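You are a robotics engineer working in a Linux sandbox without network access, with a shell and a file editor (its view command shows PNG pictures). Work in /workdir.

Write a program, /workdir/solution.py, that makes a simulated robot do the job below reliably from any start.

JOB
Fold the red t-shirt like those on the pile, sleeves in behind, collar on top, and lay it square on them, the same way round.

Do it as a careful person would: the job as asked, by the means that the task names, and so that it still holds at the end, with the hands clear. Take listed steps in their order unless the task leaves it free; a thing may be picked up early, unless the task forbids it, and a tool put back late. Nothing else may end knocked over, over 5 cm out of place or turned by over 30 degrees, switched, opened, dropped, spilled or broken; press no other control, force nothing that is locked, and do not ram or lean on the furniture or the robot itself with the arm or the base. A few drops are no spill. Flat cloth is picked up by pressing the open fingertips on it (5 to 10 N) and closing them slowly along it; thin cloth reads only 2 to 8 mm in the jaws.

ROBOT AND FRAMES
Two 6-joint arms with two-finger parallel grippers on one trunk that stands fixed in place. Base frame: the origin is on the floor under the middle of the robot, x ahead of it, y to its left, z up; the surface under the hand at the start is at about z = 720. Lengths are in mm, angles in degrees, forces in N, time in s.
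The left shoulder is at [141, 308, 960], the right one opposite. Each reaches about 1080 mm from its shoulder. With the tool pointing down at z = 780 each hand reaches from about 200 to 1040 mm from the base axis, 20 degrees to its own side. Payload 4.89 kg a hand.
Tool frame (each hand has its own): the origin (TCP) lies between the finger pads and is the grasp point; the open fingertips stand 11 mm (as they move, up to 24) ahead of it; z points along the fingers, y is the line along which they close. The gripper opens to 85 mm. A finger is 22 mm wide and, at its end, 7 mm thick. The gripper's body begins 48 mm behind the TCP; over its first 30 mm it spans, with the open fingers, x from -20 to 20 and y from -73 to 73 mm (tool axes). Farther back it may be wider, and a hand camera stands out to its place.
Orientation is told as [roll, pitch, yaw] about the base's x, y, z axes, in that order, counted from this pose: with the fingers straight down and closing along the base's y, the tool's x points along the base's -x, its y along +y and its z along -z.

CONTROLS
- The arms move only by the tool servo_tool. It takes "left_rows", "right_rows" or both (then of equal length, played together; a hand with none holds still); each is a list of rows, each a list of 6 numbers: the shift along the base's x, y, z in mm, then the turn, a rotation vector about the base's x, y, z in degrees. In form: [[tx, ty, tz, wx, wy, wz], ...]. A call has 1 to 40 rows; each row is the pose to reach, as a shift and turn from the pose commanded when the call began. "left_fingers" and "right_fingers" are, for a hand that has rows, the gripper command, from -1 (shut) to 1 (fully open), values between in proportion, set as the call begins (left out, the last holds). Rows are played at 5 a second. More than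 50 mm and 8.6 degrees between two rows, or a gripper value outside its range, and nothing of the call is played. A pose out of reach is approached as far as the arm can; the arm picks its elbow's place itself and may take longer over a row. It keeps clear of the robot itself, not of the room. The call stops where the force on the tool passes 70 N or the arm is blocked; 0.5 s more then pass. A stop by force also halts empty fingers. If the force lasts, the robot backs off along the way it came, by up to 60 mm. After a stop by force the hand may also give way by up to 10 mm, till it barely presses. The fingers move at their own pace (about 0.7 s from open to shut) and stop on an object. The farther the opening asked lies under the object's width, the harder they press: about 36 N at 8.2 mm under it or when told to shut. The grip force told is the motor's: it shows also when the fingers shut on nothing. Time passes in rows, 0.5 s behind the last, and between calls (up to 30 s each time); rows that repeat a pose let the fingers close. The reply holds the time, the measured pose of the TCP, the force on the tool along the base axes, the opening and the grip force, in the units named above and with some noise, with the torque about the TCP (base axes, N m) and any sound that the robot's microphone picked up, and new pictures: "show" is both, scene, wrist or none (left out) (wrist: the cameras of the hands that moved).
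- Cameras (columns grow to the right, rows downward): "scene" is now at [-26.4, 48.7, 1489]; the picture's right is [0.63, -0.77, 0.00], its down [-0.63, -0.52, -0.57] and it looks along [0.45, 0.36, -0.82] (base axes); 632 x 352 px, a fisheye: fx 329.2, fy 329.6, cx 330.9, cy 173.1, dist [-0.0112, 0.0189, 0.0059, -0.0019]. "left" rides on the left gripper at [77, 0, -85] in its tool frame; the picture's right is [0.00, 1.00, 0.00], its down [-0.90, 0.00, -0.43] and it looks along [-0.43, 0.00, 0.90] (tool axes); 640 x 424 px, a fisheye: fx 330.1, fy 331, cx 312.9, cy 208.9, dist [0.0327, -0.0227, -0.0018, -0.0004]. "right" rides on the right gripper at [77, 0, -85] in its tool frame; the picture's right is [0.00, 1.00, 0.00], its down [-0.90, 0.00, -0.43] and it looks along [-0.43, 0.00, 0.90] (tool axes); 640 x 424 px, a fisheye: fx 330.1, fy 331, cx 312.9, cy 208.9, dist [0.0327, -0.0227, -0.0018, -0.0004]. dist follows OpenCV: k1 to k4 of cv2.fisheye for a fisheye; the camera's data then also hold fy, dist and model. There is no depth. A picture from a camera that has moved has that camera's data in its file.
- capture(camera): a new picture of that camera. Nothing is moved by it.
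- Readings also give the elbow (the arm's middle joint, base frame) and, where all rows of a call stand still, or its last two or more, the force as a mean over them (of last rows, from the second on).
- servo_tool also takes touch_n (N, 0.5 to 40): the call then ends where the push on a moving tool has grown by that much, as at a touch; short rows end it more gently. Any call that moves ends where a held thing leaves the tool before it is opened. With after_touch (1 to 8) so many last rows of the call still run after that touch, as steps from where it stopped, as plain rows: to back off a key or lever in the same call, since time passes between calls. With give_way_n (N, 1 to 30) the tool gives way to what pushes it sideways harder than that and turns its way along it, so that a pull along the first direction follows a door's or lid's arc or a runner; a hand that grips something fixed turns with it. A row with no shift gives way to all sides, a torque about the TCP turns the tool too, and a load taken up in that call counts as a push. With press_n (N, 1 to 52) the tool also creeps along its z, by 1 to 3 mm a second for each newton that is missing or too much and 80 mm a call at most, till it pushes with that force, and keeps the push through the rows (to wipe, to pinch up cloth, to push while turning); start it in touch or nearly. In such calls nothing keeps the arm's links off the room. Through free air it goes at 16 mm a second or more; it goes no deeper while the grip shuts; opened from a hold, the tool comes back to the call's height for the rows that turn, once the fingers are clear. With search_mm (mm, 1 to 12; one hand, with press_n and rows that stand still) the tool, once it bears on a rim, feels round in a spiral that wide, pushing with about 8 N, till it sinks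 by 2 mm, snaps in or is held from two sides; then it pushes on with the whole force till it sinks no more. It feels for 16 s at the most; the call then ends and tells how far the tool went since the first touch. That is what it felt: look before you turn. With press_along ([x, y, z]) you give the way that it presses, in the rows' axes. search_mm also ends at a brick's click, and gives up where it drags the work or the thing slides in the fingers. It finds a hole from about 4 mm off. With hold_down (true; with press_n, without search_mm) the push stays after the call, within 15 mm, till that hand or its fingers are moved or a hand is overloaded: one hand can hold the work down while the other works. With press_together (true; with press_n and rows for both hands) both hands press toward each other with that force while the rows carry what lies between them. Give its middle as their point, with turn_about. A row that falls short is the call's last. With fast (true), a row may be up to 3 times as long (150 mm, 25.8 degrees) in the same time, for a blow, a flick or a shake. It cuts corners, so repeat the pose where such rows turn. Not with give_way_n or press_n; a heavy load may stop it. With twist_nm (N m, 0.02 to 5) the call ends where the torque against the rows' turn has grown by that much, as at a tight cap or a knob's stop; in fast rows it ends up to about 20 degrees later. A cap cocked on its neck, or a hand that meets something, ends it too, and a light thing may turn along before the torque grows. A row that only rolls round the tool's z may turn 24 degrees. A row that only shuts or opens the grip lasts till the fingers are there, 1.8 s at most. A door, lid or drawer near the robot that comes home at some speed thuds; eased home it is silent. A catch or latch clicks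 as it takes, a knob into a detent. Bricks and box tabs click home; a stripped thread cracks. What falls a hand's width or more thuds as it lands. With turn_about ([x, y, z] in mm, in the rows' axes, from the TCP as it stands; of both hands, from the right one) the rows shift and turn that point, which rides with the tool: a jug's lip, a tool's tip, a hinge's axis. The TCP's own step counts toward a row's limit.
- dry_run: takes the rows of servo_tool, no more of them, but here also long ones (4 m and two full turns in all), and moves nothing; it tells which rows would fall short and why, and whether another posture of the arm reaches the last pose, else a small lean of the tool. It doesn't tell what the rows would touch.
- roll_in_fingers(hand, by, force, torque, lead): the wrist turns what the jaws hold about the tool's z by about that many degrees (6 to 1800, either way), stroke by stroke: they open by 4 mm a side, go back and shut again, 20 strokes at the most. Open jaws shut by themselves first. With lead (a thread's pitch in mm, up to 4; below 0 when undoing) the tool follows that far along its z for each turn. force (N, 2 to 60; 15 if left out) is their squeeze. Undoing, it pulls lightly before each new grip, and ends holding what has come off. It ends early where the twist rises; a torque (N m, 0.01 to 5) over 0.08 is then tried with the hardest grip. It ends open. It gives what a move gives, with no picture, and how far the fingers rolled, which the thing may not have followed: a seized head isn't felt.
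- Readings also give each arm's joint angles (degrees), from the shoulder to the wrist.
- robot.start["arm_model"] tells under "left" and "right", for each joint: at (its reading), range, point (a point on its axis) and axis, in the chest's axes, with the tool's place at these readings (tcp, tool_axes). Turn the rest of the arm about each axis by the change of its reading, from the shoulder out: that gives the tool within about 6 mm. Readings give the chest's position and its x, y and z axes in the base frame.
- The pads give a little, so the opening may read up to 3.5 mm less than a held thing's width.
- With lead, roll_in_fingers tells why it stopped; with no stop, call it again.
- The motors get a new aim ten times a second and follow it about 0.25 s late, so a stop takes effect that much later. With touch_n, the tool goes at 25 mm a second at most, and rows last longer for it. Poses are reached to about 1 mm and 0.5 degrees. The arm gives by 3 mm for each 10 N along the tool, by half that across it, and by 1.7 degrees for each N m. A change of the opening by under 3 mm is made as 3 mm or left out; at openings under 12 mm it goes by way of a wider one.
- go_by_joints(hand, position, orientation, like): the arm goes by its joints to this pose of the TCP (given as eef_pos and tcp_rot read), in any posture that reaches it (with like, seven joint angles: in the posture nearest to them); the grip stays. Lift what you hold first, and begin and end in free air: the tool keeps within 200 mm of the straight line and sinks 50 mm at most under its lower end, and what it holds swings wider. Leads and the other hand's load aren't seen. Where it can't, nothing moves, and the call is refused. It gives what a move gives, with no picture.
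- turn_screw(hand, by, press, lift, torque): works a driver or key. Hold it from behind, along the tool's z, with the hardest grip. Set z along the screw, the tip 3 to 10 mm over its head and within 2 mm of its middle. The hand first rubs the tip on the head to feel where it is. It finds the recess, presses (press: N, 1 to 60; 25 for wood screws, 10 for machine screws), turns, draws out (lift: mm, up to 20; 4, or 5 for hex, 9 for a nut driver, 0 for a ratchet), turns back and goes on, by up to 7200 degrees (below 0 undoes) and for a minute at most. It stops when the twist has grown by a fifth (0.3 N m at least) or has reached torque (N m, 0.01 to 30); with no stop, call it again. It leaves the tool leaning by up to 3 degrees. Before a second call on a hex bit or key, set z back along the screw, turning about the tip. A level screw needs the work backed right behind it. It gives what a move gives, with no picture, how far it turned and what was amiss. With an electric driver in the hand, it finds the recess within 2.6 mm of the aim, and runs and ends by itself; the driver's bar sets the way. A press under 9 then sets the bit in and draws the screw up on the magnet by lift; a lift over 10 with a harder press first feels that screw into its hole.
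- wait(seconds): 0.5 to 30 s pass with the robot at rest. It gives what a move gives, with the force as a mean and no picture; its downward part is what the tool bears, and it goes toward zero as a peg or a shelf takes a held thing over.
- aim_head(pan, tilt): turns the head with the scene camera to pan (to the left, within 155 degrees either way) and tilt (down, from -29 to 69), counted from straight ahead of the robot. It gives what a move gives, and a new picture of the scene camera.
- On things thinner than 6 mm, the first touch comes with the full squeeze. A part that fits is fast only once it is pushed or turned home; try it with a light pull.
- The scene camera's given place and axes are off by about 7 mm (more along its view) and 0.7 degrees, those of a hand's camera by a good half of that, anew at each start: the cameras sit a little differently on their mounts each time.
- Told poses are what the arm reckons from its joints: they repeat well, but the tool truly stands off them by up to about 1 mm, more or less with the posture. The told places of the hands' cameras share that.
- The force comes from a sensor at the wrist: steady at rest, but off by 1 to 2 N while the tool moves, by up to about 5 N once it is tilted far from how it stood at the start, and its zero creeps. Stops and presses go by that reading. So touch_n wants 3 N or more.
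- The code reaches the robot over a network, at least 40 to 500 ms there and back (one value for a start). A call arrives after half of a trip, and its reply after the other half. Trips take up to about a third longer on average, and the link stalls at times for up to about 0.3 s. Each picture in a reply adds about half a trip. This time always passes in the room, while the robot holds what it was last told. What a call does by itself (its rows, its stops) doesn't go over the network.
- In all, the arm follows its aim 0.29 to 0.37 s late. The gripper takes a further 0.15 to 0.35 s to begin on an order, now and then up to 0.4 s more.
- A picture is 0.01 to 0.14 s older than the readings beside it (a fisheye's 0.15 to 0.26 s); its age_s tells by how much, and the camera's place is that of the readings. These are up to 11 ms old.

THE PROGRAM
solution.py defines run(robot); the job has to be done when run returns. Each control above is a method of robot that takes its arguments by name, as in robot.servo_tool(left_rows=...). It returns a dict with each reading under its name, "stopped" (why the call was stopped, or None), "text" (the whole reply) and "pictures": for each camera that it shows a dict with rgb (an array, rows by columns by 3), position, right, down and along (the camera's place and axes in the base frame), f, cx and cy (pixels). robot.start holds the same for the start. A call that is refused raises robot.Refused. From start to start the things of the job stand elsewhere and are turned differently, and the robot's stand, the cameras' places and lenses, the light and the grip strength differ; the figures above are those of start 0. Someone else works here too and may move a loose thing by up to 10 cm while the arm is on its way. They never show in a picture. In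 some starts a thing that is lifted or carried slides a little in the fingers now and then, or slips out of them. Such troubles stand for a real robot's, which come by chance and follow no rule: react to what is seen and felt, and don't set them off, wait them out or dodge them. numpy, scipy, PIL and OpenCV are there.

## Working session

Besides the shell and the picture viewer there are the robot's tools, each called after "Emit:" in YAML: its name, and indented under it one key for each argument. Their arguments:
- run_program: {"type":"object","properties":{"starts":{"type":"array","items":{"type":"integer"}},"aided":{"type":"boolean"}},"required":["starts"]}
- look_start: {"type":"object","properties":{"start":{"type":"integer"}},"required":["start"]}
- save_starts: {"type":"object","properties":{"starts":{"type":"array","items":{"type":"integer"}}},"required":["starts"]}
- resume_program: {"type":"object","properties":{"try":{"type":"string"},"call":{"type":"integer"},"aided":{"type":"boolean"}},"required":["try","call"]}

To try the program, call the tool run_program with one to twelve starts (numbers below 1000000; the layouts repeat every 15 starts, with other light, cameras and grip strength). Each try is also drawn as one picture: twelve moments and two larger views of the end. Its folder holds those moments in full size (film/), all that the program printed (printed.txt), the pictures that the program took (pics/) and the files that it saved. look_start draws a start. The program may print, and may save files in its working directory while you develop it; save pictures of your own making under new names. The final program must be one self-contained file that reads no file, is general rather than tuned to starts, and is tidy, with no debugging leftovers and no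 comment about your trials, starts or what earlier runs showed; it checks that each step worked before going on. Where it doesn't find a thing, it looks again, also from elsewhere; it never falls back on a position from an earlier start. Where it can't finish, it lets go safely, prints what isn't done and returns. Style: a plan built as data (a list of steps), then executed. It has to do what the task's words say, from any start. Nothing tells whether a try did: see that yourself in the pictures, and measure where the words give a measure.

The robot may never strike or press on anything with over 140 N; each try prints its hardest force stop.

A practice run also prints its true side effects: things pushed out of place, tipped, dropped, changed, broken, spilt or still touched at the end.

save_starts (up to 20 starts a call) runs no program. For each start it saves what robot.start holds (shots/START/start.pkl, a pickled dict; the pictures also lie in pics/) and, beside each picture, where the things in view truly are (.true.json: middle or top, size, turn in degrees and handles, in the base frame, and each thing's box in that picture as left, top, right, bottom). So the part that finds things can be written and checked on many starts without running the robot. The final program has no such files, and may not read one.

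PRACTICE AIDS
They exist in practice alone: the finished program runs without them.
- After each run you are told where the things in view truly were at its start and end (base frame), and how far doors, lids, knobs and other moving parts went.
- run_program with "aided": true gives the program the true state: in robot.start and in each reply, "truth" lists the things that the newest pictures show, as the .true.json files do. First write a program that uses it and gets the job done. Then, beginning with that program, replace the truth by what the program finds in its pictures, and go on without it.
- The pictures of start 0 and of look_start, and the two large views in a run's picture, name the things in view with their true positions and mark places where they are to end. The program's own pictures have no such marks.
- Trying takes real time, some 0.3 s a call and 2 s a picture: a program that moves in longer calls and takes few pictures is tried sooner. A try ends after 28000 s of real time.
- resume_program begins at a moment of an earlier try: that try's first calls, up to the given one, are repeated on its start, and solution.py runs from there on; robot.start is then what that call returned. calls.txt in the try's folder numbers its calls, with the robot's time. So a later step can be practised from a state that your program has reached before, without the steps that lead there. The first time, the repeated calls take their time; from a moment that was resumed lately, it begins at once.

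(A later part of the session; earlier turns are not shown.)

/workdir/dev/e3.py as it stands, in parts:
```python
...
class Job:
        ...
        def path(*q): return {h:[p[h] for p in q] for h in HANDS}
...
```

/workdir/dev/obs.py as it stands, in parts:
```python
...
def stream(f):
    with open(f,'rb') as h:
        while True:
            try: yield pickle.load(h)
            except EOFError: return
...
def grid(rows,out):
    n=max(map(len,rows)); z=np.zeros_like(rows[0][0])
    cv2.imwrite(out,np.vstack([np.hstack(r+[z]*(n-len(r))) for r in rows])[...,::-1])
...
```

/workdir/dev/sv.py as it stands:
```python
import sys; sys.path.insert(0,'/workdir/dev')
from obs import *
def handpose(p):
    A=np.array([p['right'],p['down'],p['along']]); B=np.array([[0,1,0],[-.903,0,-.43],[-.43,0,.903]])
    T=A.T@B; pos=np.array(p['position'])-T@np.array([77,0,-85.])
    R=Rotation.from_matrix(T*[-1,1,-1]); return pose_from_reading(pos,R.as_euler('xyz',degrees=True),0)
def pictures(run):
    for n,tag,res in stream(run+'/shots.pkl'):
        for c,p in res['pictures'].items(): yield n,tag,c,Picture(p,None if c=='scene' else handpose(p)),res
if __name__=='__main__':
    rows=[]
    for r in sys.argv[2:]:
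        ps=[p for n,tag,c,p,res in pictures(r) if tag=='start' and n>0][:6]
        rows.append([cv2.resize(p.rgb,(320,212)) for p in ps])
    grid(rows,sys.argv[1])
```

```bash
cd /workdir && grep -E '^lean|^room|touch_n=15' runs/027_start6/log.txt | cut -c1-260; rm -f view/*.png; python3 - <<'E'
import sys; sys.path.insert(0,'dev')
from sv import *
S=[q for q in stream('runs/027_start6/shots.pkl')][-9:]
ims=[cv2.resize(q[2]['pictures']['left']['rgb'][90:380,130:500],None,fx=1.5,fy=1.5,interpolation=cv2.INTER_CUBIC)[::-1,::-1].copy() for q in S]
grid([ims[i:i+3] for i in range(0,9,3)],'view/a.png')
E
```

```text
room 85.93422936088609
#31 [101] t=51.0 n=5 touch_n=15  |r 747 -60 737.9 r -0 18 75 F 0 -0 1 w84.8
lean 18.0 d -5 edge [743.6 -74. ] [('folded yellow t-shirt', [717.0, -168.0, 730.0], [189.0, 229.0, 21.0]), ('folded teal t-shirt', [719.0, -170.0, 751.0], [189.0, 229.0, 21.0])]
#33 [107] t=52.5 n=3 touch_n=15  |r 743 -75 737.8 r -0 18 75 F -0 0 1 w84.8
lean 18.0 d 10 edge [739.7 -88.4] [('folded yellow t-shirt', [713.0, -177.0, 730.0], [189.0, 229.0, 21.0]), ('folded teal t-shirt', [715.0, -181.0, 751.0], [189.0, 229.0, 21.0])]
#35 [114] t=54.8 n=7 touch_n=15  |r 734 -109 738.0 r -0 18 75 F 0 0 1 w84.8
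lean 18.0 d 45 edge [ 730.5 -122.2] [('folded yellow t-shirt', [704.0, -211.0, 730.0], [189.0, 229.0, 21.0]), ('folded teal t-shirt', [706.0, -214.0, 751.0], [189.0, 229.0, 21.0])]
room 79.65159187250907
#42 [132] t=67.9 n=5 touch_n=15  |r 735 -107 735.4 r -0 0 75 F 0 -0 0 w84.8
lean 0.0 d -5 edge [ 731.8 -117.4] [('folded yellow t-shirt', [704.0, -211.0, 730.0], [189.0, 229.0, 21.0]), ('folded teal t-shirt', [706.0, -214.0, 751.0], [189.0, 229.0, 21.0])]
#44 [138] t=69.5 n=3 touch_n=15  |r 730 -121 734.9 r -0 0 75 F 0 -0 0 w84.8
lean 0.0 d 10 edge [ 727.9 -131.9] [('folded yellow t-shirt', [702.0, -221.0, 730.0], [189.0, 229.0, 21.0]), ('folded teal t-shirt', [703.0, -224.0, 751.0], [189.0, 229.0, 21.0])]
#46 [145] t=71.8 n=7 touch_n=15  |r 721 -155 735.0 r -0 0 75 F -0 0 1 w85.2
lean 0.0 d 45 edge [ 718.7 -165.6] [('folded yellow t-shirt', [693.0, -255.0, 730.0], [189.0, 229.0, 21.0]), ('folded teal t-shirt', [695.0, -258.0, 751.0], [189.0, 229.0, 21.0])]
room 69.68252072410633
#53 [168] t=86.8 n=5 touch_n=15  |r 723 -146 739.1 r -0 30 75 F -0 -0 2 w84.8
lean 30.0 d -5 edge [ 720.  -160.8] [('folded yellow t-shirt', [693.0, -255.0, 730.0], [189.0, 229.0, 21.0]), ('folded teal t-shirt', [695.0, -258.0, 751.0], [189.0, 229.0, 21.0])]
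#55 [173] t=88.3 n=3 touch_n=15  |r 720 -160 740.4 r -0 30 75 F 0 3 5 w85.2
lean 30.0 d 10 edge [ 716.1 -175.3] [('folded yellow t-shirt', [692.0, -263.0, 730.0], [189.0, 229.0, 21.0]), ('folded teal t-shirt', [693.0, -265.0, 751.0], [189.0, 229.0, 21.0])]
#57 [180] t=90.6 n=7 touch_n=15  |r 711 -193 740.5 r -0 30 75 F 0 2 6 w85.2
lean 30.0 d 45 edge [ 706.9 -209.1] [('folded yellow t-shirt', [683.0, -297.0, 730.0], [189.0, 229.0, 21.0]), ('folded teal t-shirt', [684.0, -298.0, 751.0], [189.0, 229.0, 21.0])]
```

View /workdir/view/a.png

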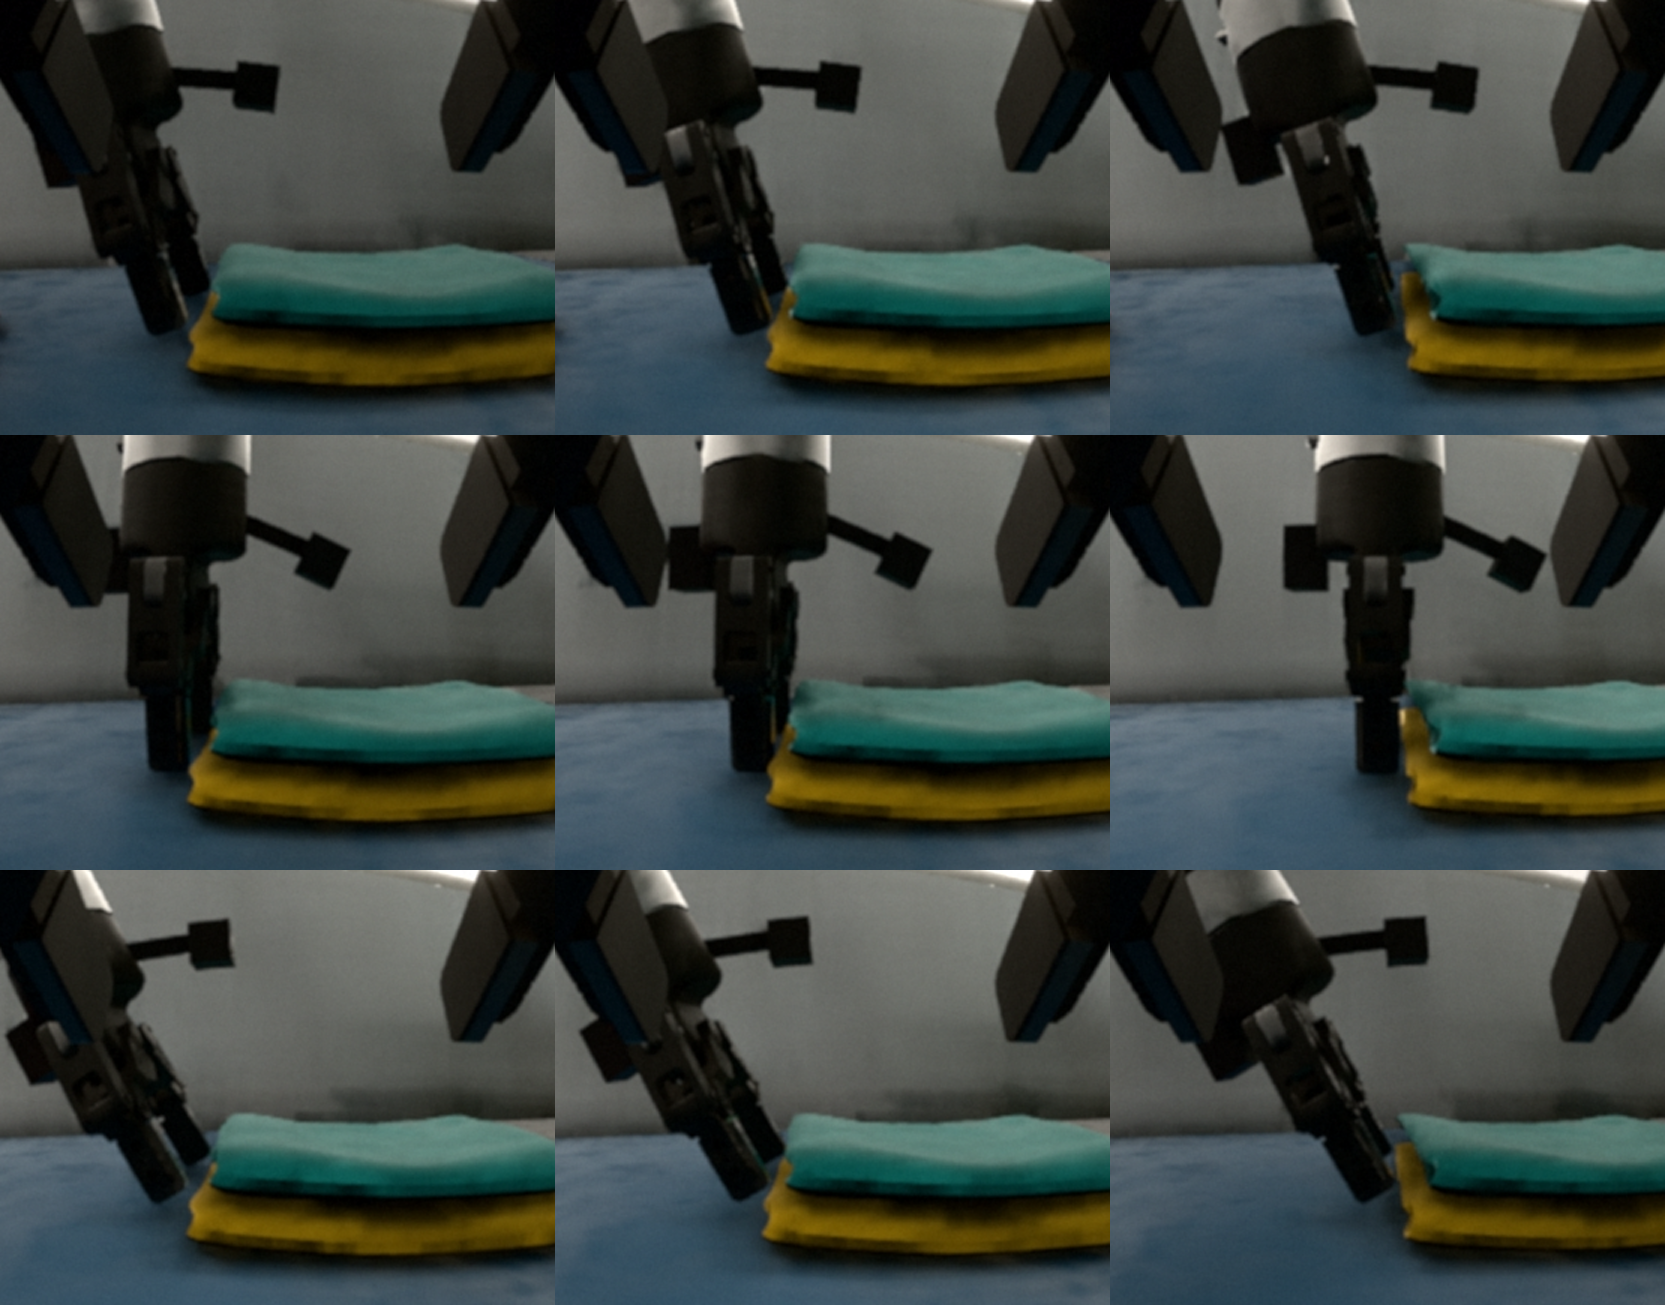

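```bash
cd /workdir && for r in $(grep -l 'np.True_,)\|True,)' runs/*/log.txt); do echo == $r; python3 - $r <<'E'
import sys,re
L=open(sys.argv[1]).read().split('\n'); on=0
for l in L:
    if l.startswith('OBS') and "'top_z'" in l and ('shove' in l or 'stack' in l): print('  ',l[:110])
    if l.startswith('  push'): print(l[:140]); on='True' in l
    elif on and re.search(r' 73\d\.\d r| 74\d\.\d r',l): print('    ',l[:130])
    if l.startswith('TRUTH'): print(l[:190])
E
done 2>&1 | grep -v '^$' | head -120
```

```text
== runs/024_start17/log.txt
  push R([ 381.  -682.4] -55.0 [226.6 188.5]) -> R([ 557.4 -519.7] -39.6 [226.6 188.5]) (np.False_,)
  push R([ 545.9 -527.6] -37.8 [226.7 188.6]) -> R([ 408.4 -331.1] -72.2 [226.7 188.6]) (np.False_,)
  push R([ 414.  -332.2] -70.7 [228.8 188.7]) -> R([ 545.9 -527.6] -41.2 [228.8 188.7]) (np.True_,)
     #36 [293] t=330.0 n=9 touch_n=6  |r 362 -183 736.9 r 0 18 109 F -1 -0 -0 w84.8
     #37 [330] t=335.3 n=22   |r 427 -423 736.9 r 0 18 139 F 0 -0 -1 w84.8
   OBS shove_pile 42 [ 535.9 -520.6] area 44308.0 print 5544.0 {'centre': [532.0, -518.0, 773.0], 'top_z': 792.0,
  push R([ 543.6 -526.4] -51.0 [228.8 188.7]) -> R([ 381.  -682.4] -41.3 [228.8 188.7]) (np.True_,)
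     #45 [344] t=348.1 n=9 touch_n=6  |r 652 -439 738.1 r 0 36 39 F -2 -0 2 w84.8
     #46 [378] t=353.2 n=21   |r 473 -578 738.0 r 0 36 48 F -2 -0 2 w84.8
   OBS shove_pile 50 [ 376.  -675.4] area 44088.0 print 5280.0 {'centre': [372.0, -673.0, 773.0], 'top_z': 792.0,
TRUTH {'red t-shirt': ([372.0, -673.0, 773.0], None), 'folded teal t-shirt': ([389.0, -671.0, 751.0], -139.0), 'folded yellow t-shirt': ([385.0, -667.0, 730.0], -142.0), 'frog game leaflet':
== runs/025_start38/log.txt
  push R([ 217.6 -753.5] -53.7 [230.4 189.8]) -> R([ 514.4 -376.3] -22.7 [230.4 189.8]) (np.False_,)
   OBS shove_pile 151 [ 501.6 -377.6] area 45120.0 print 6660.0 {'centre': [498.0, -376.0, 775.0], 'top_z': 800.0
  push R([ 505.6 -377.6] -20.8 [229.6 190.3]) -> R([ 217.6 -753.5] -54.1 [229.6 190.3]) (np.True_,)
     #159 [2457] t=321.6 n=9 touch_n=6  |r 555 -247 738.8 r -0 36 69 F 2 -0 0 w85.1
     #160 [2520] t=324.8 n=39  STOP stopped in row 14 (right hand): the force on the tool passed its limit at 70 N (the readings are fr
   OBS shove_pile 167 [ 445.6 -493.5] area 45516.0 print 6740.0 {'centre': [443.0, -489.0, 774.0], 'top_z': 800.0
  push R([ 450.6 -493.6] -54.1 [229.6 190.3]) -> R([ 217.6 -753.5] -29.6 [229.6 190.3]) (np.True_,)
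     #170 [2579] t=338.9 n=9 touch_n=6  |r 564 -413 737.8 r -0 36 36 F 1 0 1 w85.1
     #171 [2703] t=343.8 n=30  STOP stopped in row 22 (right hand): the force on the tool passed its limit at 70 N (the readings are fr
   OBS shove_pile 178 [ 236.6 -661.5] area 45788.0 print 6744.0 {'centre': [234.0, -657.0, 774.0], 'top_z': 800.0
  push R([ 242.4 -660.1] -29.6 [229.6 190.3]) -> R([ 205.4 -748.4] -15.8 [229.6 190.3]) (np.True_,)
     #195 [3042] t=388.6 n=6 touch_n=6 touch |l 438 32 747.4 r 0 0 -179 F -1 -0 2 w40.3
     #197 [3093] t=391.7 n=1 left=-1.0 right=-1.0  |l 438 31 748.5 r 0 0 -179 F -0 -2 4 w3.6 |r 495 -335 752.1 r 0 -0 22 F 0 3 5 w5.0
     #211 [3309] t=416.3 n=6 touch_n=6 touch |r 535 -208 744.2 r -0 -0 18 F 0 -0 2 w45.2
     #212 [3376] t=422.0 n=1 right=-1.0  |r 535 -208 746.4 r -0 -0 18 F 0 -2 8 w5.0
     #222 [3508] t=447.5 n=6 touch_n=6 touch |l 413 11 742.8 r -0 -0 -80 F -0 -1 1 w40.3
     #223 [3518] t=449.4 n=6 touch_n=6 touch |r 528 -456 744.2 r 0 0 -86 F 1 0 2 w40.3
     #224 [3528] t=450.8 n=1 left=-1.0 right=-1.0  |l 413 11 744.4 r -0 -0 -80 F 0 -1 1 w3.6 |r 528 -456 745.7 r -0 0 -86 F -0 -0 6 w4.
     #242 [3656] t=477.7 n=6 touch_n=6 touch |l 302 -42 747.1 r 0 0 -150 F -1 -1 2 w39.9
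     #243 [3669] t=479.6 n=6 touch_n=6 touch |r 626 -346 744.8 r 0 0 57 F 0 -0 2 w39.9
     #244 [3718] t=485.2 n=1 left=-1.0 right=-1.0  |l 302 -43 748.5 r 0 0 -150 F -0 -1 3 w2.6 |r 626 -346 746.5 r 0 -0 57 F 0 1 6 w4.0
     #257 [3872] t=515.9 n=6 touch_n=6 touch |r 644 -322 744.8 r 0 -0 -7 F 0 -0 2 w45.5
     #258 [3890] t=518.5 n=1 right=-1.0  |r 644 -322 746.9 r 0 -0 -7 F -1 -1 8 w5.0
     #268 [4040] t=541.5 n=6 touch_n=6 touch |l 454 8 745.0 r -0 0 -54 F -1 -1 1 w39.9
     #269 [4056] t=543.4 n=6 touch_n=6 touch |r 493 -427 744.6 r 0 0 -82 F -0 -1 3 w40.3
     #270 [4084] t=546.1 n=1 left=-1.0 right=-1.0  |l 455 8 746.6 r -0 0 -54 F 0 -2 3 w5.3 |r 493 -427 746.3 r 0 0 -82 F -0 0 6 w4.3
TRUTH {'red t-shirt': ([422.0, -241.0, 731.0], None), 'folded teal t-shirt': ([249.0, -653.0, 751.0], -115.0), 'folded yellow t-shirt': ([259.0, -639.0, 730.0], -114.0), 'frog game leaflet':
== runs/025_start56/log.txt
  push R([ 170.3 -755.7] -19.3 [227.8 185.7]) -> R([ 286.  -787.5] -11.5 [227.8 185.7]) (np.False_,)
  push R([ 259.8 -771.6] -8.5 [224.9 185.2]) -> R([ 299.5 -776.7] -5.9 [224.9 185.2]) (np.False_,)
  push R([ 293.  -772.2] -4.0 [225.3 185.6]) -> R([ 390.  -425.5] -27.2 [225.3 185.6]) (np.False_,)
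   OBS shove_pile 157 [ 383.1 -443.4] area 45892.0 print 3764.0 {'centre': [379.0, -438.0, 774.0], 'top_z': 796.0
  push R([ 384.1 -438.4] -25.4 [225.5 185.7]) -> R([ 293.  -772.2] -5.1 [225.5 185.7]) (np.True_,)
     #160 [2624] t=369.2 n=9 touch_n=6  |r 442 -315 737.3 r 0 18 65 F -1 0 1 w85.2
     #161 [2787] t=376.0 n=30   |r 305 -636 736.9 r 0 18 85 F -1 -1 0 w85.2
   OBS shove_pile 165 [ 290.  -773.2] area 43528.0 print 3808.0 {'centre': [288.0, -771.0, 773.0], 'top_z': 795.0
  push R([ 290.4 -767.2] -5.1 [225.5 185.7]) -> R([ 260.1 -765.7] -0.7 [225.5 185.7]) (np.True_,)
     #168 [2818] t=389.7 n=9 touch_n=6  |r 446 -781 736.6 r 0 18 -5 F -1 0 1 w85.2
     #169 [2847] t=391.9 n=7   |r 416 -767 736.3 r -0 18 -1 F -1 0 1 w85.2
   OBS shove_pile 173 [ 261.1 -773.7] area 43584.0 print 3988.0 {'centre': [262.0, -775.0, 773.0], 'top_z': 795.0
  push R([ 263.3 -769.6] -0.7 [225.5 185.7]) -> R([ 170.  -757.4] -14.2 [225.5 185.7]) (np.True_,)
     #176 [2872] t=403.7 n=9 touch_n=6  |r 421 -772 738.3 r 0 36 -1 F -1 0 2 w85.2
     #177 [2919] t=407.1 n=12   |r 323 -796 738.4 r -0 36 -14 F -1 0 2 w85.2
   OBS shove_pile 181 [ 166.  -768.4] area 44828.0 print 3872.0 {'centre': [162.0, -767.0, 773.0], 'top_z': 795.0
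TRUTH {'red t-shirt': ([162.0, -767.0, 773.0], None), 'folded teal t-shirt': ([269.0, -769.0, 751.0], -92.0), 'folded yellow t-shirt': ([182.0, -767.0, 730.0], -99.0), 'game leg': ([-388.0, 
== runs/026_start62/log.txt
  push R([ 382.5 -684.8] -54.9 [228.2 190.4]) -> R([ 571.7 -378.5] -8.5 [228.2 190.4]) (np.False_,)
   OBS shove_pile 138 [ 567.6 -387.9] area 40096.0 print 4564.0 {'centre': [557.0, -381.0, 777.0], 'top_z': 800.0
  push R([ 566.6 -387.9] -7.0 [228.8 189.1]) -> R([ 382.5 -684.8] -56.6 [228.8 189.1]) (np.True_,)
     #141 [2704] t=306.8 n=9 touch_n=6  |r 584 -250 737.5 r -0 18 83 F -0 0 1 w84.8
     #142 [2797] t=315.6 n=40 touch_n=15  |r 568 -447 737.6 r -0 18 60 F 0 2 1 w84.8
     #143 [2926] t=324.4 n=40 touch_n=15  |r 476 -621 737.6 r -0 18 34 F 1 0 0 w84.8
     #144 [2932] t=325.4 n=1 touch_n=15  |r 473 -625 737.7 r -0 18 33 F 1 1 0 w85.3
   OBS shove_pile 148 [ 363.5 -687.8] area 40636.0 print 5120.0 {'centre': [363.0, -679.0, 777.0], 'top_z': 800.0
  push R([ 363.6 -690.3] -56.6 [228.8 189.1]) -> R([ 379.7 -680.3] -59.4 [228.8 189.1]) (np.True_,)
     #151 [2949] t=336.6 n=9 touch_n=6  |r 249 -766 735.5 r 0 9 -147 F -1 -1 1 w84.8
     #152 [2958] t=339.4 n=10 touch_n=15  |r 287 -735 736.0 r -0 9 -150 F -0 -1 1 w84.8
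   OBS shove_pile 156 [ 364.7 -687.3] area 40368.0 print 5364.0 {'centre': [363.0, -679.0, 777.0], 'top_z': 800.0
  push R([ 364.3 -690.3] -59.4 [228.8 189.1]) -> R([ 380.5 -681.3] -62.2 [228.8 189.1]) (np.True_,)
     #159 [2980] t=350.5 n=9 touch_n=6  |r 246 -760 736.2 r -0 9 -150 F -1 -0 1 w84.8
     #160 [2991] t=353.3 n=10 touch_n=15  |r 286 -731 736.4 r -0 9 -152 F -1 -1 1 w84.8
   OBS shove_pile 164 [ 364.5 -688.3] area 40360.0 print 5308.0 {'centre': [363.0, -679.0, 777.0], 'top_z': 800.0
  push R([ 364.1 -690. ] -62.2 [228.8 189.1]) -> R([ 380.9 -681.6] -64.9 [228.8 189.1]) (np.True_,)
     #167 [3015] t=364.4 n=9 touch_n=6  |r 243 -754 735.9 r -0 9 -152 F -0 -0 1 w84.8
     #168 [3027] t=367.2 n=10 touch_n=15  |r 284 -727 735.9 r -0 9 -155 F -1 -0 1 w84.8
   OBS shove_pile 172 [ 363.9 -688.6] area 40332.0 print 5208.0 {'centre': [363.0, -679.0, 777.0], 'top_z': 800.0
TRUTH {'red t-shirt': ([363.0, -679.0, 777.0], None), 'folded teal t-shirt': ([380.0, -679.0, 751.0], -149.0), 'folded yellow t-shirt': ([377.0, -679.0, 730.0], -150.0), 'frog game leaflet':
== runs/026_start71/log.txt
  push R([ 172.4 -755.6] -18.8 [226.9 185.4]) -> R([ 245.5 -788.1] -29.1 [226.9 185.4]) (np.False_,)
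  push R([ 247.4 -787.8] -27.0 [225.8 184.4]) -> R([ 344.5 -660.6] -47.7 [225.8 184.4]) (np.False_,)
  push R([ 341.7 -662.5] -44.7 [225.3 187.4]) -> R([ 459.  -453.1] -13.8 [225.3 187.4]) (np.False_,)
   OBS shove_pile 146 [ 449.2 -464.9] area 41556.0 print 5100.0 {'centre': [440.0, -462.0, 775.0], 'top_z': 794.0
  push R([ 450.2 -458.9] -11.7 [224. 186.]) -> R([ 341.7 -662.5] -44.4 [224. 186.]) (np.True_,)
     #149 [2669] t=347.2 n=9 touch_n=6  |r 477 -325 737.2 r 0 18 78 F -0 1 1 w85.2
     #150 [2761] t=356.0 n=40 touch_n=15  |r 446 -519 737.4 r 0 18 56 F 0 2 1 w85.2
     #151 [2813] t=359.8 n=15 touch_n=15  |r 416 -586 737.4 r 0 18 46 F 1 1 1 w85.2
   OBS shove_pile 155 [ 326.7 -666.5] area 41768.0 print 5456.0 {'centre': [319.0, -665.0, 774.0], 'top_z': 794.0
  push R([ 329.7 -667.9] -44.4 [224. 186.]) -> R([ 247.4 -787.8] -24.5 [224. 186.]) (np.True_,)
     #158 [2835] t=371.4 n=9 touch_n=6  |r 425 -571 737.5 r 0 18 45 F -0 0 1 w85.2
     #159 [2923] t=379.6 n=37 touch_n=15  |r 292 -691 737.4 r 0 18 66 F 0 2 1 w85.2
   OBS shove_pile 163 [ 241.4 -805.8] area 39704.0 print 5524.0 {'centre': [233.0, -809.0, 773.0], 'top_z': 793.0
  push R([ 244.1 -805.2] -24.5 [224. 186.]) -> R([ 169.4 -760.8] -37.0 [224. 186.]) (np.True_,)
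     #166 [2943] t=391.6 n=9 touch_n=6  |r 384 -870 736.2 r -0 9 -25 F -0 1 1 w85.2
     #167 [3007] t=397.4 n=25 touch_n=15  |r 268 -836 736.3 r 0 9 -37 F 0 -1 0 w85.2
   OBS shove_pile 171 [ 154.4 -765.8] area 40612.0 print 5300.0 {'centre': [146.0, -768.0, 773.0], 'top_z': 793.0
TRUTH {'red t-shirt': ([146.0, -768.0, 773.0], None), 'folded teal t-shirt': ([176.0, -755.0, 751.0], -122.0), 'folded yellow t-shirt': ([183.0, -753.0, 730.0], -123.0), 'green game deck': (
```

```bash
cd /workdir && cat dev/h3.py dev/mockall.sh; sed -n 1,200p dev/mock.py; grep -nE '^>> |  = hold|^!!|flat_frame|find_hem' runs/026_start68/log.txt | cut -c1-150 | head -70
```

```text
exec(open('/workdir/dev/h1.py').read().split("if __name__")[0])
MAT={0:(637,245),1:(588,-4),2:(482,-350),3:(592,-8),4:(592,-10),5:(682,194),6:(594,90),7:(641,41),8:(380,-393),9:(645,-9),10:(632,42),11:(406,-496),12:(685,94),13:(588,41),14:(570,-20)}
PILE={0:(822,-91,5),1:(580,-341,-6),2:(384,-684,-55),3:(609,-300,-2),4:(598,-295,12),5:(826,-187,13),6:(719,-170,-15),7:(587,-323,-25),8:(218,-753,-55),9:(692,-231,10),10:(767,-275,21),11:(173,-756,-21),12:(799,-127,35),13:(605,-297,24),14:(718,-277,33)}
def job(i): return setup((*MAT[i],45.5 if i in(2,8,11) else 90),PILE[i])
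def rooms(J,track,offsets):
    return J.handling.ways_along(np.vstack([track,track[-1]+np.r_[-40*unit(track[-1,4:]),0,0,0,0]]),offsets)
def why(J,g):
    R=J.room; B={h:arms[h].balls(g[h]) for h in g}; np.set_printoptions(linewidth=220,suppress=True,precision=0)
    for h in g: print('   ',h,'reach',B[h][1].round().astype(int),'\n      wall',R._round_arm(B[h][0]).round().astype(int),'\n      lean',norm(g[h][:,4:]).round().astype(int))
    if len(g)==2:
        gaps=norm(B['left'][0][:,:,None]-B['right'][0][:,None])-Arm.RADII[:,None]-Arm.RADII-10; print('      gaps',gaps.min((1,2)).round().astype(int),np.unravel_index(gaps.argmin(),gaps.shape))
if __name__=='__main__':
    for i in map(int,sys.argv[1:]):
        J=job(i); P=J.room.pile; o=rooms(J,lift_track(Frame(np.array(MAT[i])+(0,40),(1,0)),P,762),(70,-70))
        print(i,len(o),[(round(r),g['right'][-1,4:].round().tolist()) for r,g in o[:4]])
        if o[0][0]<3: why(J,o[0][1])
#!/bin/bash
# mockall.sh starts... : two at a time
export OMP_NUM_THREADS=1 OPENBLAS_NUM_THREADS=1
printf '%s\n' "$@" | xargs -P2 -I{} sh -c 'python3 /workdir/dev/mock.py {} > /tmp/mock/out{}.txt 2>&1'
for s in "$@"; do cat /tmp/mock/out$s.txt | sed 's/   spread//g' | tr '\n' ' ' | sed 's/   tight/\n   tight/g; s/The folded shirt lies on the pile./OK/' | cut -c1-${W:-230}; echo; done
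"""kinematic stand-in for the robot: catches crashes and bad rows; the cloth never moves"""
import pickle,json,sys,os,numpy as np,cv2
from scipy.spatial.transform import Rotation as Rot
sys.path.insert(0,'/workdir/dev'); from cam import Cam
class Refused(Exception): pass
class Mock:
    Refused=Refused
    def __init__(s,i,G):
        i%=15
        s.G=G; s.start=pickle.load(open(f'/workdir/shots/{i}/start.pkl','rb')); th={}
        for c in ('scene','left','right'):
            for t in json.load(open(f'/workdir/shots/{i}/pics/000_{c}.true.json'))['things']: th[t['name']]=t
        if len(th)<2: th['t']={'name':'folded teal t-shirt','centre':{8:[218,-753,751],11:[173,-756,751]}[i%15],'yaw':{8:-145,11:-111}[i%15]}
        s.start['truth']=s.truth=list(th.values()); s.t=0; s.st=dict(s.start); s.arm={h:G['Arm'](s.start['arm_model'][h],np.array([0,0,960.])) for h in ('left','right')}
        s.P={h:np.array(s.start[h+'_eef_pos']) for h in s.arm}; s.R={h:Rot.from_euler('xyz',s.start[h+'_tcp_rot'],degrees=True) for h in s.arm}
        s.P0,s.R0=dict(s.P),dict(s.R); s.start0=dict(s.start); s.yaw={h:0. for h in s.arm}; s.w={h:85. for h in s.arm}; s.worst=99
        s.room=G['Room'](s.arm)
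        m=np.array(s.truth[0]['centre'][:2]); rot=i in(2,8,11)
        s.ang=-44.5 if rot else 0; s.mc={0:(637,245),1:(588,-4),2:(482,-350),3:(592,-8),4:(592,-10),5:(682,194),6:(594,90),7:(641,41),8:(380,-393),9:(645,-9),10:(632,42),11:(406,-496),12:(685,94),13:(588,41),14:(570,-20)}[i%15]
        s.paint(None)
    def paint(s,poly):
        im=np.full((1400,1400,3),170,np.uint8); px=lambda q:((np.array(q)+[900,1400])/2)[...,::-1].astype(np.int32)
        def rect(c,a,l,w):
            f=s.G['heading'](a); g=s.G['left_of'](f); return np.array([c+f*l/2*x+g*w/2*y for x,y in((1,1),(1,-1),(-1,-1),(-1,1))])
        cv2.fillPoly(im,[px(rect(np.array(s.mc),s.ang,800,1200))],(80,120,165)); t=s.truth[1]
        cv2.fillPoly(im,[px(s.G['Frame'](t['centre'][:2],s.G['heading'](t['yaw']+90)).at(*(1.06*np.array([(-108,88),(92,88),(108,52),(93,0),(108,-52),(92,-88),(-108,-88)])).T))],(70,180,180))
        cv2.fillPoly(im,[px(np.array(s.truth[0]['corners'])[:,:2] if poly is None else poly)],(200,70,60)); s.im=im
        if poly is not None and getattr(s,'face',0): cv2.circle(im,tuple(px(np.mean(poly,0)).tolist()),18,(240,235,230),-1)
    def pic(s,c):
        p=dict(s.start['pictures'][c])
        if c!='scene':
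            D=s.R[c]*s.R0[c].inv(); p['position']=s.P[c]+D.apply(p['position']-s.P0[c])
            for k in('right','down','along'): p[k]=D.apply(p[k])
        C=Cam(p); h,w=C.rgb.shape[:2]; uv=np.stack(np.meshgrid(np.arange(w),np.arange(h)),-1); q=C.on_plane(uv,getattr(s,'zp',722))
        p['rgb']=cv2.remap(s.im,((q[...,1]+1400)/2).astype('f'),((q[...,0]+900)/2).astype('f'),1); return p
    def capture(s,camera): return {'pictures':{camera:s.pic(camera)},'truth':s.truth,'stopped':None,'text':''}
    def reply(s,show=None,stop=None):
        r=dict(s.start); r['t']=round(s.t,1); r['pictures']={}; r['stopped']=stop; r['text']=''
        for h in s.arm:
            r[h+'_eef_pos']=s.P[h].round(1).tolist(); r[h+'_tcp_rot']=s.R[h].as_euler('xyz',degrees=True).tolist(); r[h+'_gripper_width']=s.w[h]
            r[h+'_joint angles']=[0]*6+[s.arm[h].side*s.yaw[h]]; r['truth']=s.truth
            if show in('wrist','both'): r['pictures'][h]=s.pic(h)
        if show in('scene','both'): r['pictures']['scene']=s.pic('scene')
        return r
    def aim_head(s,**k): return s.reply('scene')
    def wait(s,seconds): s.t+=seconds; return s.reply()
    def dry_run(s,**k):
        P={h:np.array([s.G['pose_from_reading'](s.P[h]+q[:3],(Rot.from_rotvec(q[3:],degrees=True)*s.R[h]).as_euler('xyz',degrees=True),s.yaw[h]) for q in np.array(k[h+'_rows'])]) for h in s.arm if h+'_rows' in k}
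        assert all(len(p)<=40 for p in P.values()); r=s.room.for_hands(P).min(); return {'text':f'{r:.0f} '+('would fall short' if r<-15 else 'ok')+str({h:np.linalg.norm(p[:,4:],axis=1).max().round() for h,p in P.items()})}
    def servo_tool(s,show=None,fast=False,**k):
        json.dumps(k); poses={}; n=0; stop=None
        if 'touch_n' in k and max(s.w[h] for h in s.arm if h+'_rows' in k)>80: del k['touch_n']
        for h in s.arm:
            if h+'_fingers' in k:
                assert h+'_rows' in k and abs(k[h+'_fingers'])<=1; s.w[h]=max(4.,(k[h+'_fingers']+1)*42.5)
            rows=np.array(k.get(h+'_rows',[[0]*6]),float); assert 1<=len(rows)<=40; n=max(n,len(rows))
            a=np.vstack([np.zeros(6),rows]); R=Rot.from_rotvec(a[:,3:],degrees=True)
            if np.linalg.norm(np.diff(a[:,:3],axis=0),axis=1).max()>50*(1+2*fast) or np.degrees((R[1:]*R[:-1].inv()).magnitude().max())>8.6*(1+2*fast): raise Refused('step')
            ps=[]
            for q,r in zip(rows,R[1:]):
                p=s.G['pose_from_reading'](s.P[h]+q[:3],(r*s.R[h]).as_euler('xyz',degrees=True),s.yaw[h]); s.yaw[h]=p[3]; ps.append(p)
            s.P[h]=s.P[h]+rows[-1,:3]; s.R[h]=R[-1]*s.R[h]; poses[h]=np.array(ps)
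        for h in poses:
            if 'touch_n' in k and np.linalg.norm(s.P[h][:2]-s.truth[1]['centre'][:2])<110: s.P[h][2]=max(s.P[h][2],787)
        if 'touch_n' in k: stop='stopped in row 1 (x hand): the force on the tool changed by as much as was asked'
        r=s.room.for_hands(poses).min()
        if r<-6:
            i=np.argmin(s.room.for_hands(poses)); B=[s.arm[h].balls(poses[h][min(i,len(poses[h])-1)]) for h in s.arm]; g=np.linalg.norm(B[0][0][:,None]-B[1][0][None],axis=-1)-s.G['Arm'].RADII[:,None]-s.G['Arm'].RADII
            print('   tight',round(r),round(s.t),s.G['REC'].tag,'row',i,n,'gap',round(g.min()),np.array(np.unravel_index(g.argmin(),g.shape)),[(round(b[1]),round(s.room._round_arm(b[0]))) for b in B],[p[min(i,len(p)-1)].round().astype(int).tolist() for p in poses.values()])
        s.t+=n/5+.8; return s.reply(show,stop)

def hook(G,M):
    """ideal cloth: repaint the shirt after each handling step"""
    H,Pn,Frame=G['Handling'],G['Pattern'],G['Frame']; half=np.array([Pn.HEM,Pn.ARMPIT,Pn.CUFF,Pn.TIP,Pn.HORN,Pn.NAPE]); flat=np.vstack([half,half[-2::-1]*(1,-1)])
    def show(poly): M.poly=np.array(poly); M.paint(M.poly)
    def refl(P,a,n): d=(P-a)@n; return P-2*np.maximum(d,0)[:,None]*n
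    def dense(P): return G['resampled'](np.vstack([P,P[:1]]),5.)
    def union(P,a,n):
        im=np.zeros((3000,3000),'u1'); d=(P-a)@n
        for Q in (P-np.maximum(d,0)[:,None]*n, P-(d+np.maximum(d,0))[:,None]*n): cv2.fillPoly(im,[(Q+1500).astype('i')],1)
        im=cv2.morphologyEx(im,cv2.MORPH_OPEN,np.ones((5,5),'u1'))
        return max(cv2.findContours(im,cv2.RETR_EXTERNAL,cv2.CHAIN_APPROX_NONE)[0],key=len)[::4,0]-1500.
    M.show=show; M.flat=flat
    f0=H.lay_out
    def lay_out(s,*a,**k):
        fr=f0(s,*a,**k); M.zp=722; M.head=-fr.forward; M.par=M.which*np.sign(M.head[1]); M.which=1; print('   out',fr.origin.round(),G['bearing'](-fr.forward).round(),end=';'); M.face=0; show(fr.at(*np.array([(-15,0),(300,110),(470,0),(330,-110)]).T)); return fr
    H.lay_out=lay_out; f1=H.spread; f9=H.let_go
    def let_go(s,*a):
        if len(s.taken)==2: s.took=[s.taken[h][:2] for h in ('left','right')]; M.held=[s.hands.at[h][:2] for h in ('left','right')]
        return f9(s,*a)
    H.let_go=let_go
    def spread(s,shirt,grips,span,drop,*a,**k):
        fr=f1(s,shirt,grips,span,drop,*a,**k); print('   spread',span,fr.origin.round(),G['bearing'](fr.forward).round(),end=';')
        if span>=490: M.face=int(fr.forward[0]*M.par>0); M.sg=np.sign(G['left_of'](fr.forward)[1]*M.head[1])
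        else: M.face^=int((shirt.points.mean(0)-(grips[0][0]+grips[1][0])/2)@G['left_of'](grips[0][0]-grips[1][0])*(fr.forward@G['left_of'](M.held[0]-M.held[1]))*np.sign((s.took[0]-s.took[1])@(grips[0][0]-grips[1][0]))<0)
        if span<330: show(fr.at(*(flat-(19,0)).T))
        elif span<490: show(fr.at(*np.array([(-15,235),(50,235),(60,160),(320,160),(320,-160),(60,-160),(50,-235),(-15,-235)]).T))
        else:
            sg=M.sg; a,b=Pn.HEM*(1.,sg),Pn.TIP*(1,-sg); u=G['unit'](b-a); n=G['left_of'](u); n*=-np.sign(n@(Pn.NAPE-a)); Q=union(dense(flat),a,n)-(a+b)/2
            show(fr.at(-Q@n,sg*Q@u))
        return fr
    H.spread=spread; f4=H.follow
    def follow(s,shirt,opening,track,*a,**k):
        f4(s,shirt,opening,track,*a,**k); n=-G['heading'](track[0,3]-90)
        if track[-1,2]>760: M.face=1; M.zp=776; t=M.truth[1]; M.show(s.room.pile.at(*np.array([(-114,98),(97,98),(114,54),(100,0),(114,-54),(97,-98),(-114,-98)]).T))
        elif len(track)>20: show(G['Frame'](track[-1,:2],G['heading'](track[-1,3]-90)).at(*np.array([(-27,95),(185,95),(202,54),(188,0),(202,-54),(185,-95),(-27,-95)]).T))
        else: show(union(dense(M.poly),track[0,:2]-4*n,n)+(track[-1,:2]-track[0,:2])+8*n)
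    H.follow=follow; f5=H.push
    def push(s,shove,loaded):
        res=f5(s,shove,loaded); a,b=shove.piles[0],shove.piles[-1]; t=M.truth[1]; t['centre']=[*b.at(*a.local(np.array(t['centre'][:2]))),751]; t['yaw']+=G['bearing'](b.forward)-G['bearing'](a.forward)
        print('   push',loaded,b.origin.round(),round(G['bearing'](b.forward)),end=';'); show(b.at(*a.local(M.poly).T) if loaded else M.poly); return res
    H.push=push
if __name__=='__main__':
    os.makedirs(f'/tmp/mock/{os.getpid()}',exist_ok=True); os.chdir(f'/tmp/mock/{os.getpid()}')
    for a in sys.argv[1:]:
        i=int(a.split(':')[0]); G={}; exec(compile(open('/workdir/solution.py').read(),'/workdir/solution.py','exec'),G); print('start',a); M=Mock(i,G); M.which=1-2*(i//15%2); hook(G,M)
        if ':' in a:
            c=G['CTX'][int(a.split(':')[1])]; M.P['left']=np.array(c['at'],float); M.P['right']=np.array(c.get('right',[500,-400,1200.]),float); M.face=1
            f=c.get('frame'); M.show((G['Frame'](f[:2],G['heading'](f[2])) if f else G['Frame'](np.array(c['near'])-(180,0),(1,0))).at(*np.clip(M.flat,[-9,-92],[999,92]).T))
        t0=__import__('time').process_time(); G['run'](M); L=open('log.txt').read(); print('stops',L.count('>> stop_over'),*__import__('re').findall(r'haul merit (\S+)',L),'cpu',round(__import__('time').process_time()-t0)); os.system(f'cp log.txt ../log{i}.txt 2>/dev/null')
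1:>> survey
22:>> return_pile
23:  = find_hem (F([ 347.8 -494.1] 75.6) 0.34)
25:>> draw_out [ 468.8 -541.3] 1
37:  = find_hem (F([346.5  28.4] -75.6) 0.39)
39:>> hold_by_ends [474.3  62.7] [ 364.7 -350.8]
51:  = hold_by_ends F([ 334.5 -289.3] 7.5)
56:  = find_hem (F([ 577.5 -193.5] -161.2) 0.51)
58:>> hold_by_sleeves F([ 229.3 -414. ] 47.7)
71:  = hold_by_sleeves F([594.5  30.7] -127.5)
76:  = find_hem (F([ 406.4 -178.6] 49.4) 0.86)
78:  = flat_frame None
79:>> hold_by_hem F([ 406.4 -178.6] 49.4)
91:  = hold_by_hem F([ 334.5 -109.3] -15.0)
95:  = find_hem (F([ 326.4 -103.1] -14.6) 0.94)
97:  = flat_frame F([ 326.4 -103.1] -15.6)
98:>> fold_side 1 25 3
117:!! trouble in fold_side the side is not folded straight
124:>> return_pile
125:  = find_hem (F([325.6 -69.5] -15.0) 0.64)
127:>> draw_out [352.4  31.6]
139:  = find_hem (F([ 385.8 -448. ] 108.8) 0.44)
141:>> hold_by_ends [415.   34.5] [ 363.8 -442.9]
153:  = hold_by_ends F([ 334.5 -289.3] 7.5)
158:  = find_hem (F([422.4 -24.5] -78.0) 0.44)
160:>> hold_by_sleeves F([ 214.5 -154.8] -34.8)
172:  = hold_by_sleeves F([ 554.5 -329.3] 127.5)
177:  = find_hem (F([378.6 -69.5] -53.0) 0.88)
179:  = flat_frame F([378.6 -69.5] -54.7)
180:>> hold_by_hem F([378.6 -69.5] -53.0)
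181:!! trouble in hold_by_hem the hands have no room to lift the shirt by both places
188:  = find_hem (F([378.4 -69. ] -52.9) 0.88)
190:  = flat_frame F([378.4 -69. ] -54.8)
191:>> hold_by_hem F([378.4 -69. ] -52.9)
192:!! trouble in hold_by_hem the hands have no room to lift the shirt by both places
199:  = find_hem (F([378.5 -69.3] -52.8) 0.87)
201:  = flat_frame F([378.5 -69.3] -54.7)
202:>> draw_out [496.3  20.8] 1
214:  = find_hem (F([ 387.4 -475.1] 104.2) 0.46)
215:>> draw_out [ 326.4 -484.4] 1
227:  = find_hem (F([ 467.1 -450.9] 79.7) 0.34)
229:>> hold_by_ends [439.4  72.4] [ 330.4 -432.8]
241:  = hold_by_ends F([ 334.5 -289.3] 7.5)
246:  = find_hem (F([ 508.3 -534.5] 96.4) 0.39)
248:>> hold_by_sleeves F([ 251.5 -460.5] 52.4)
260:  = hold_by_sleeves F([ 554.5 -329.3] 127.5)
265:  = find_hem (F([361.7 -86.4] -49.6) 0.97)
267:  = flat_frame None
268:>> hold_by_hem F([361.7 -86.4] -49.6)
269:!! trouble in hold_by_hem the hands have no room to lift the shirt by both places
276:  = find_hem (F([361.9 -86.4] -49.6) 0.96)
278:  = flat_frame None
279:>> hold_by_hem F([361.9 -86.4] -49.6)
280:!! trouble in hold_by_hem the hands have no room to lift the shirt by both places
287:  = find_hem (F([362.1 -86.2] -49.5) 0.96)
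289:  = flat_frame None
290:>> draw_out [ 389.5 -484.7] 1
302:  = find_hem (F([ 450.2 -375. ] 78.2) 0.40)
303:>> draw_out [431.7  45.3] 1
```

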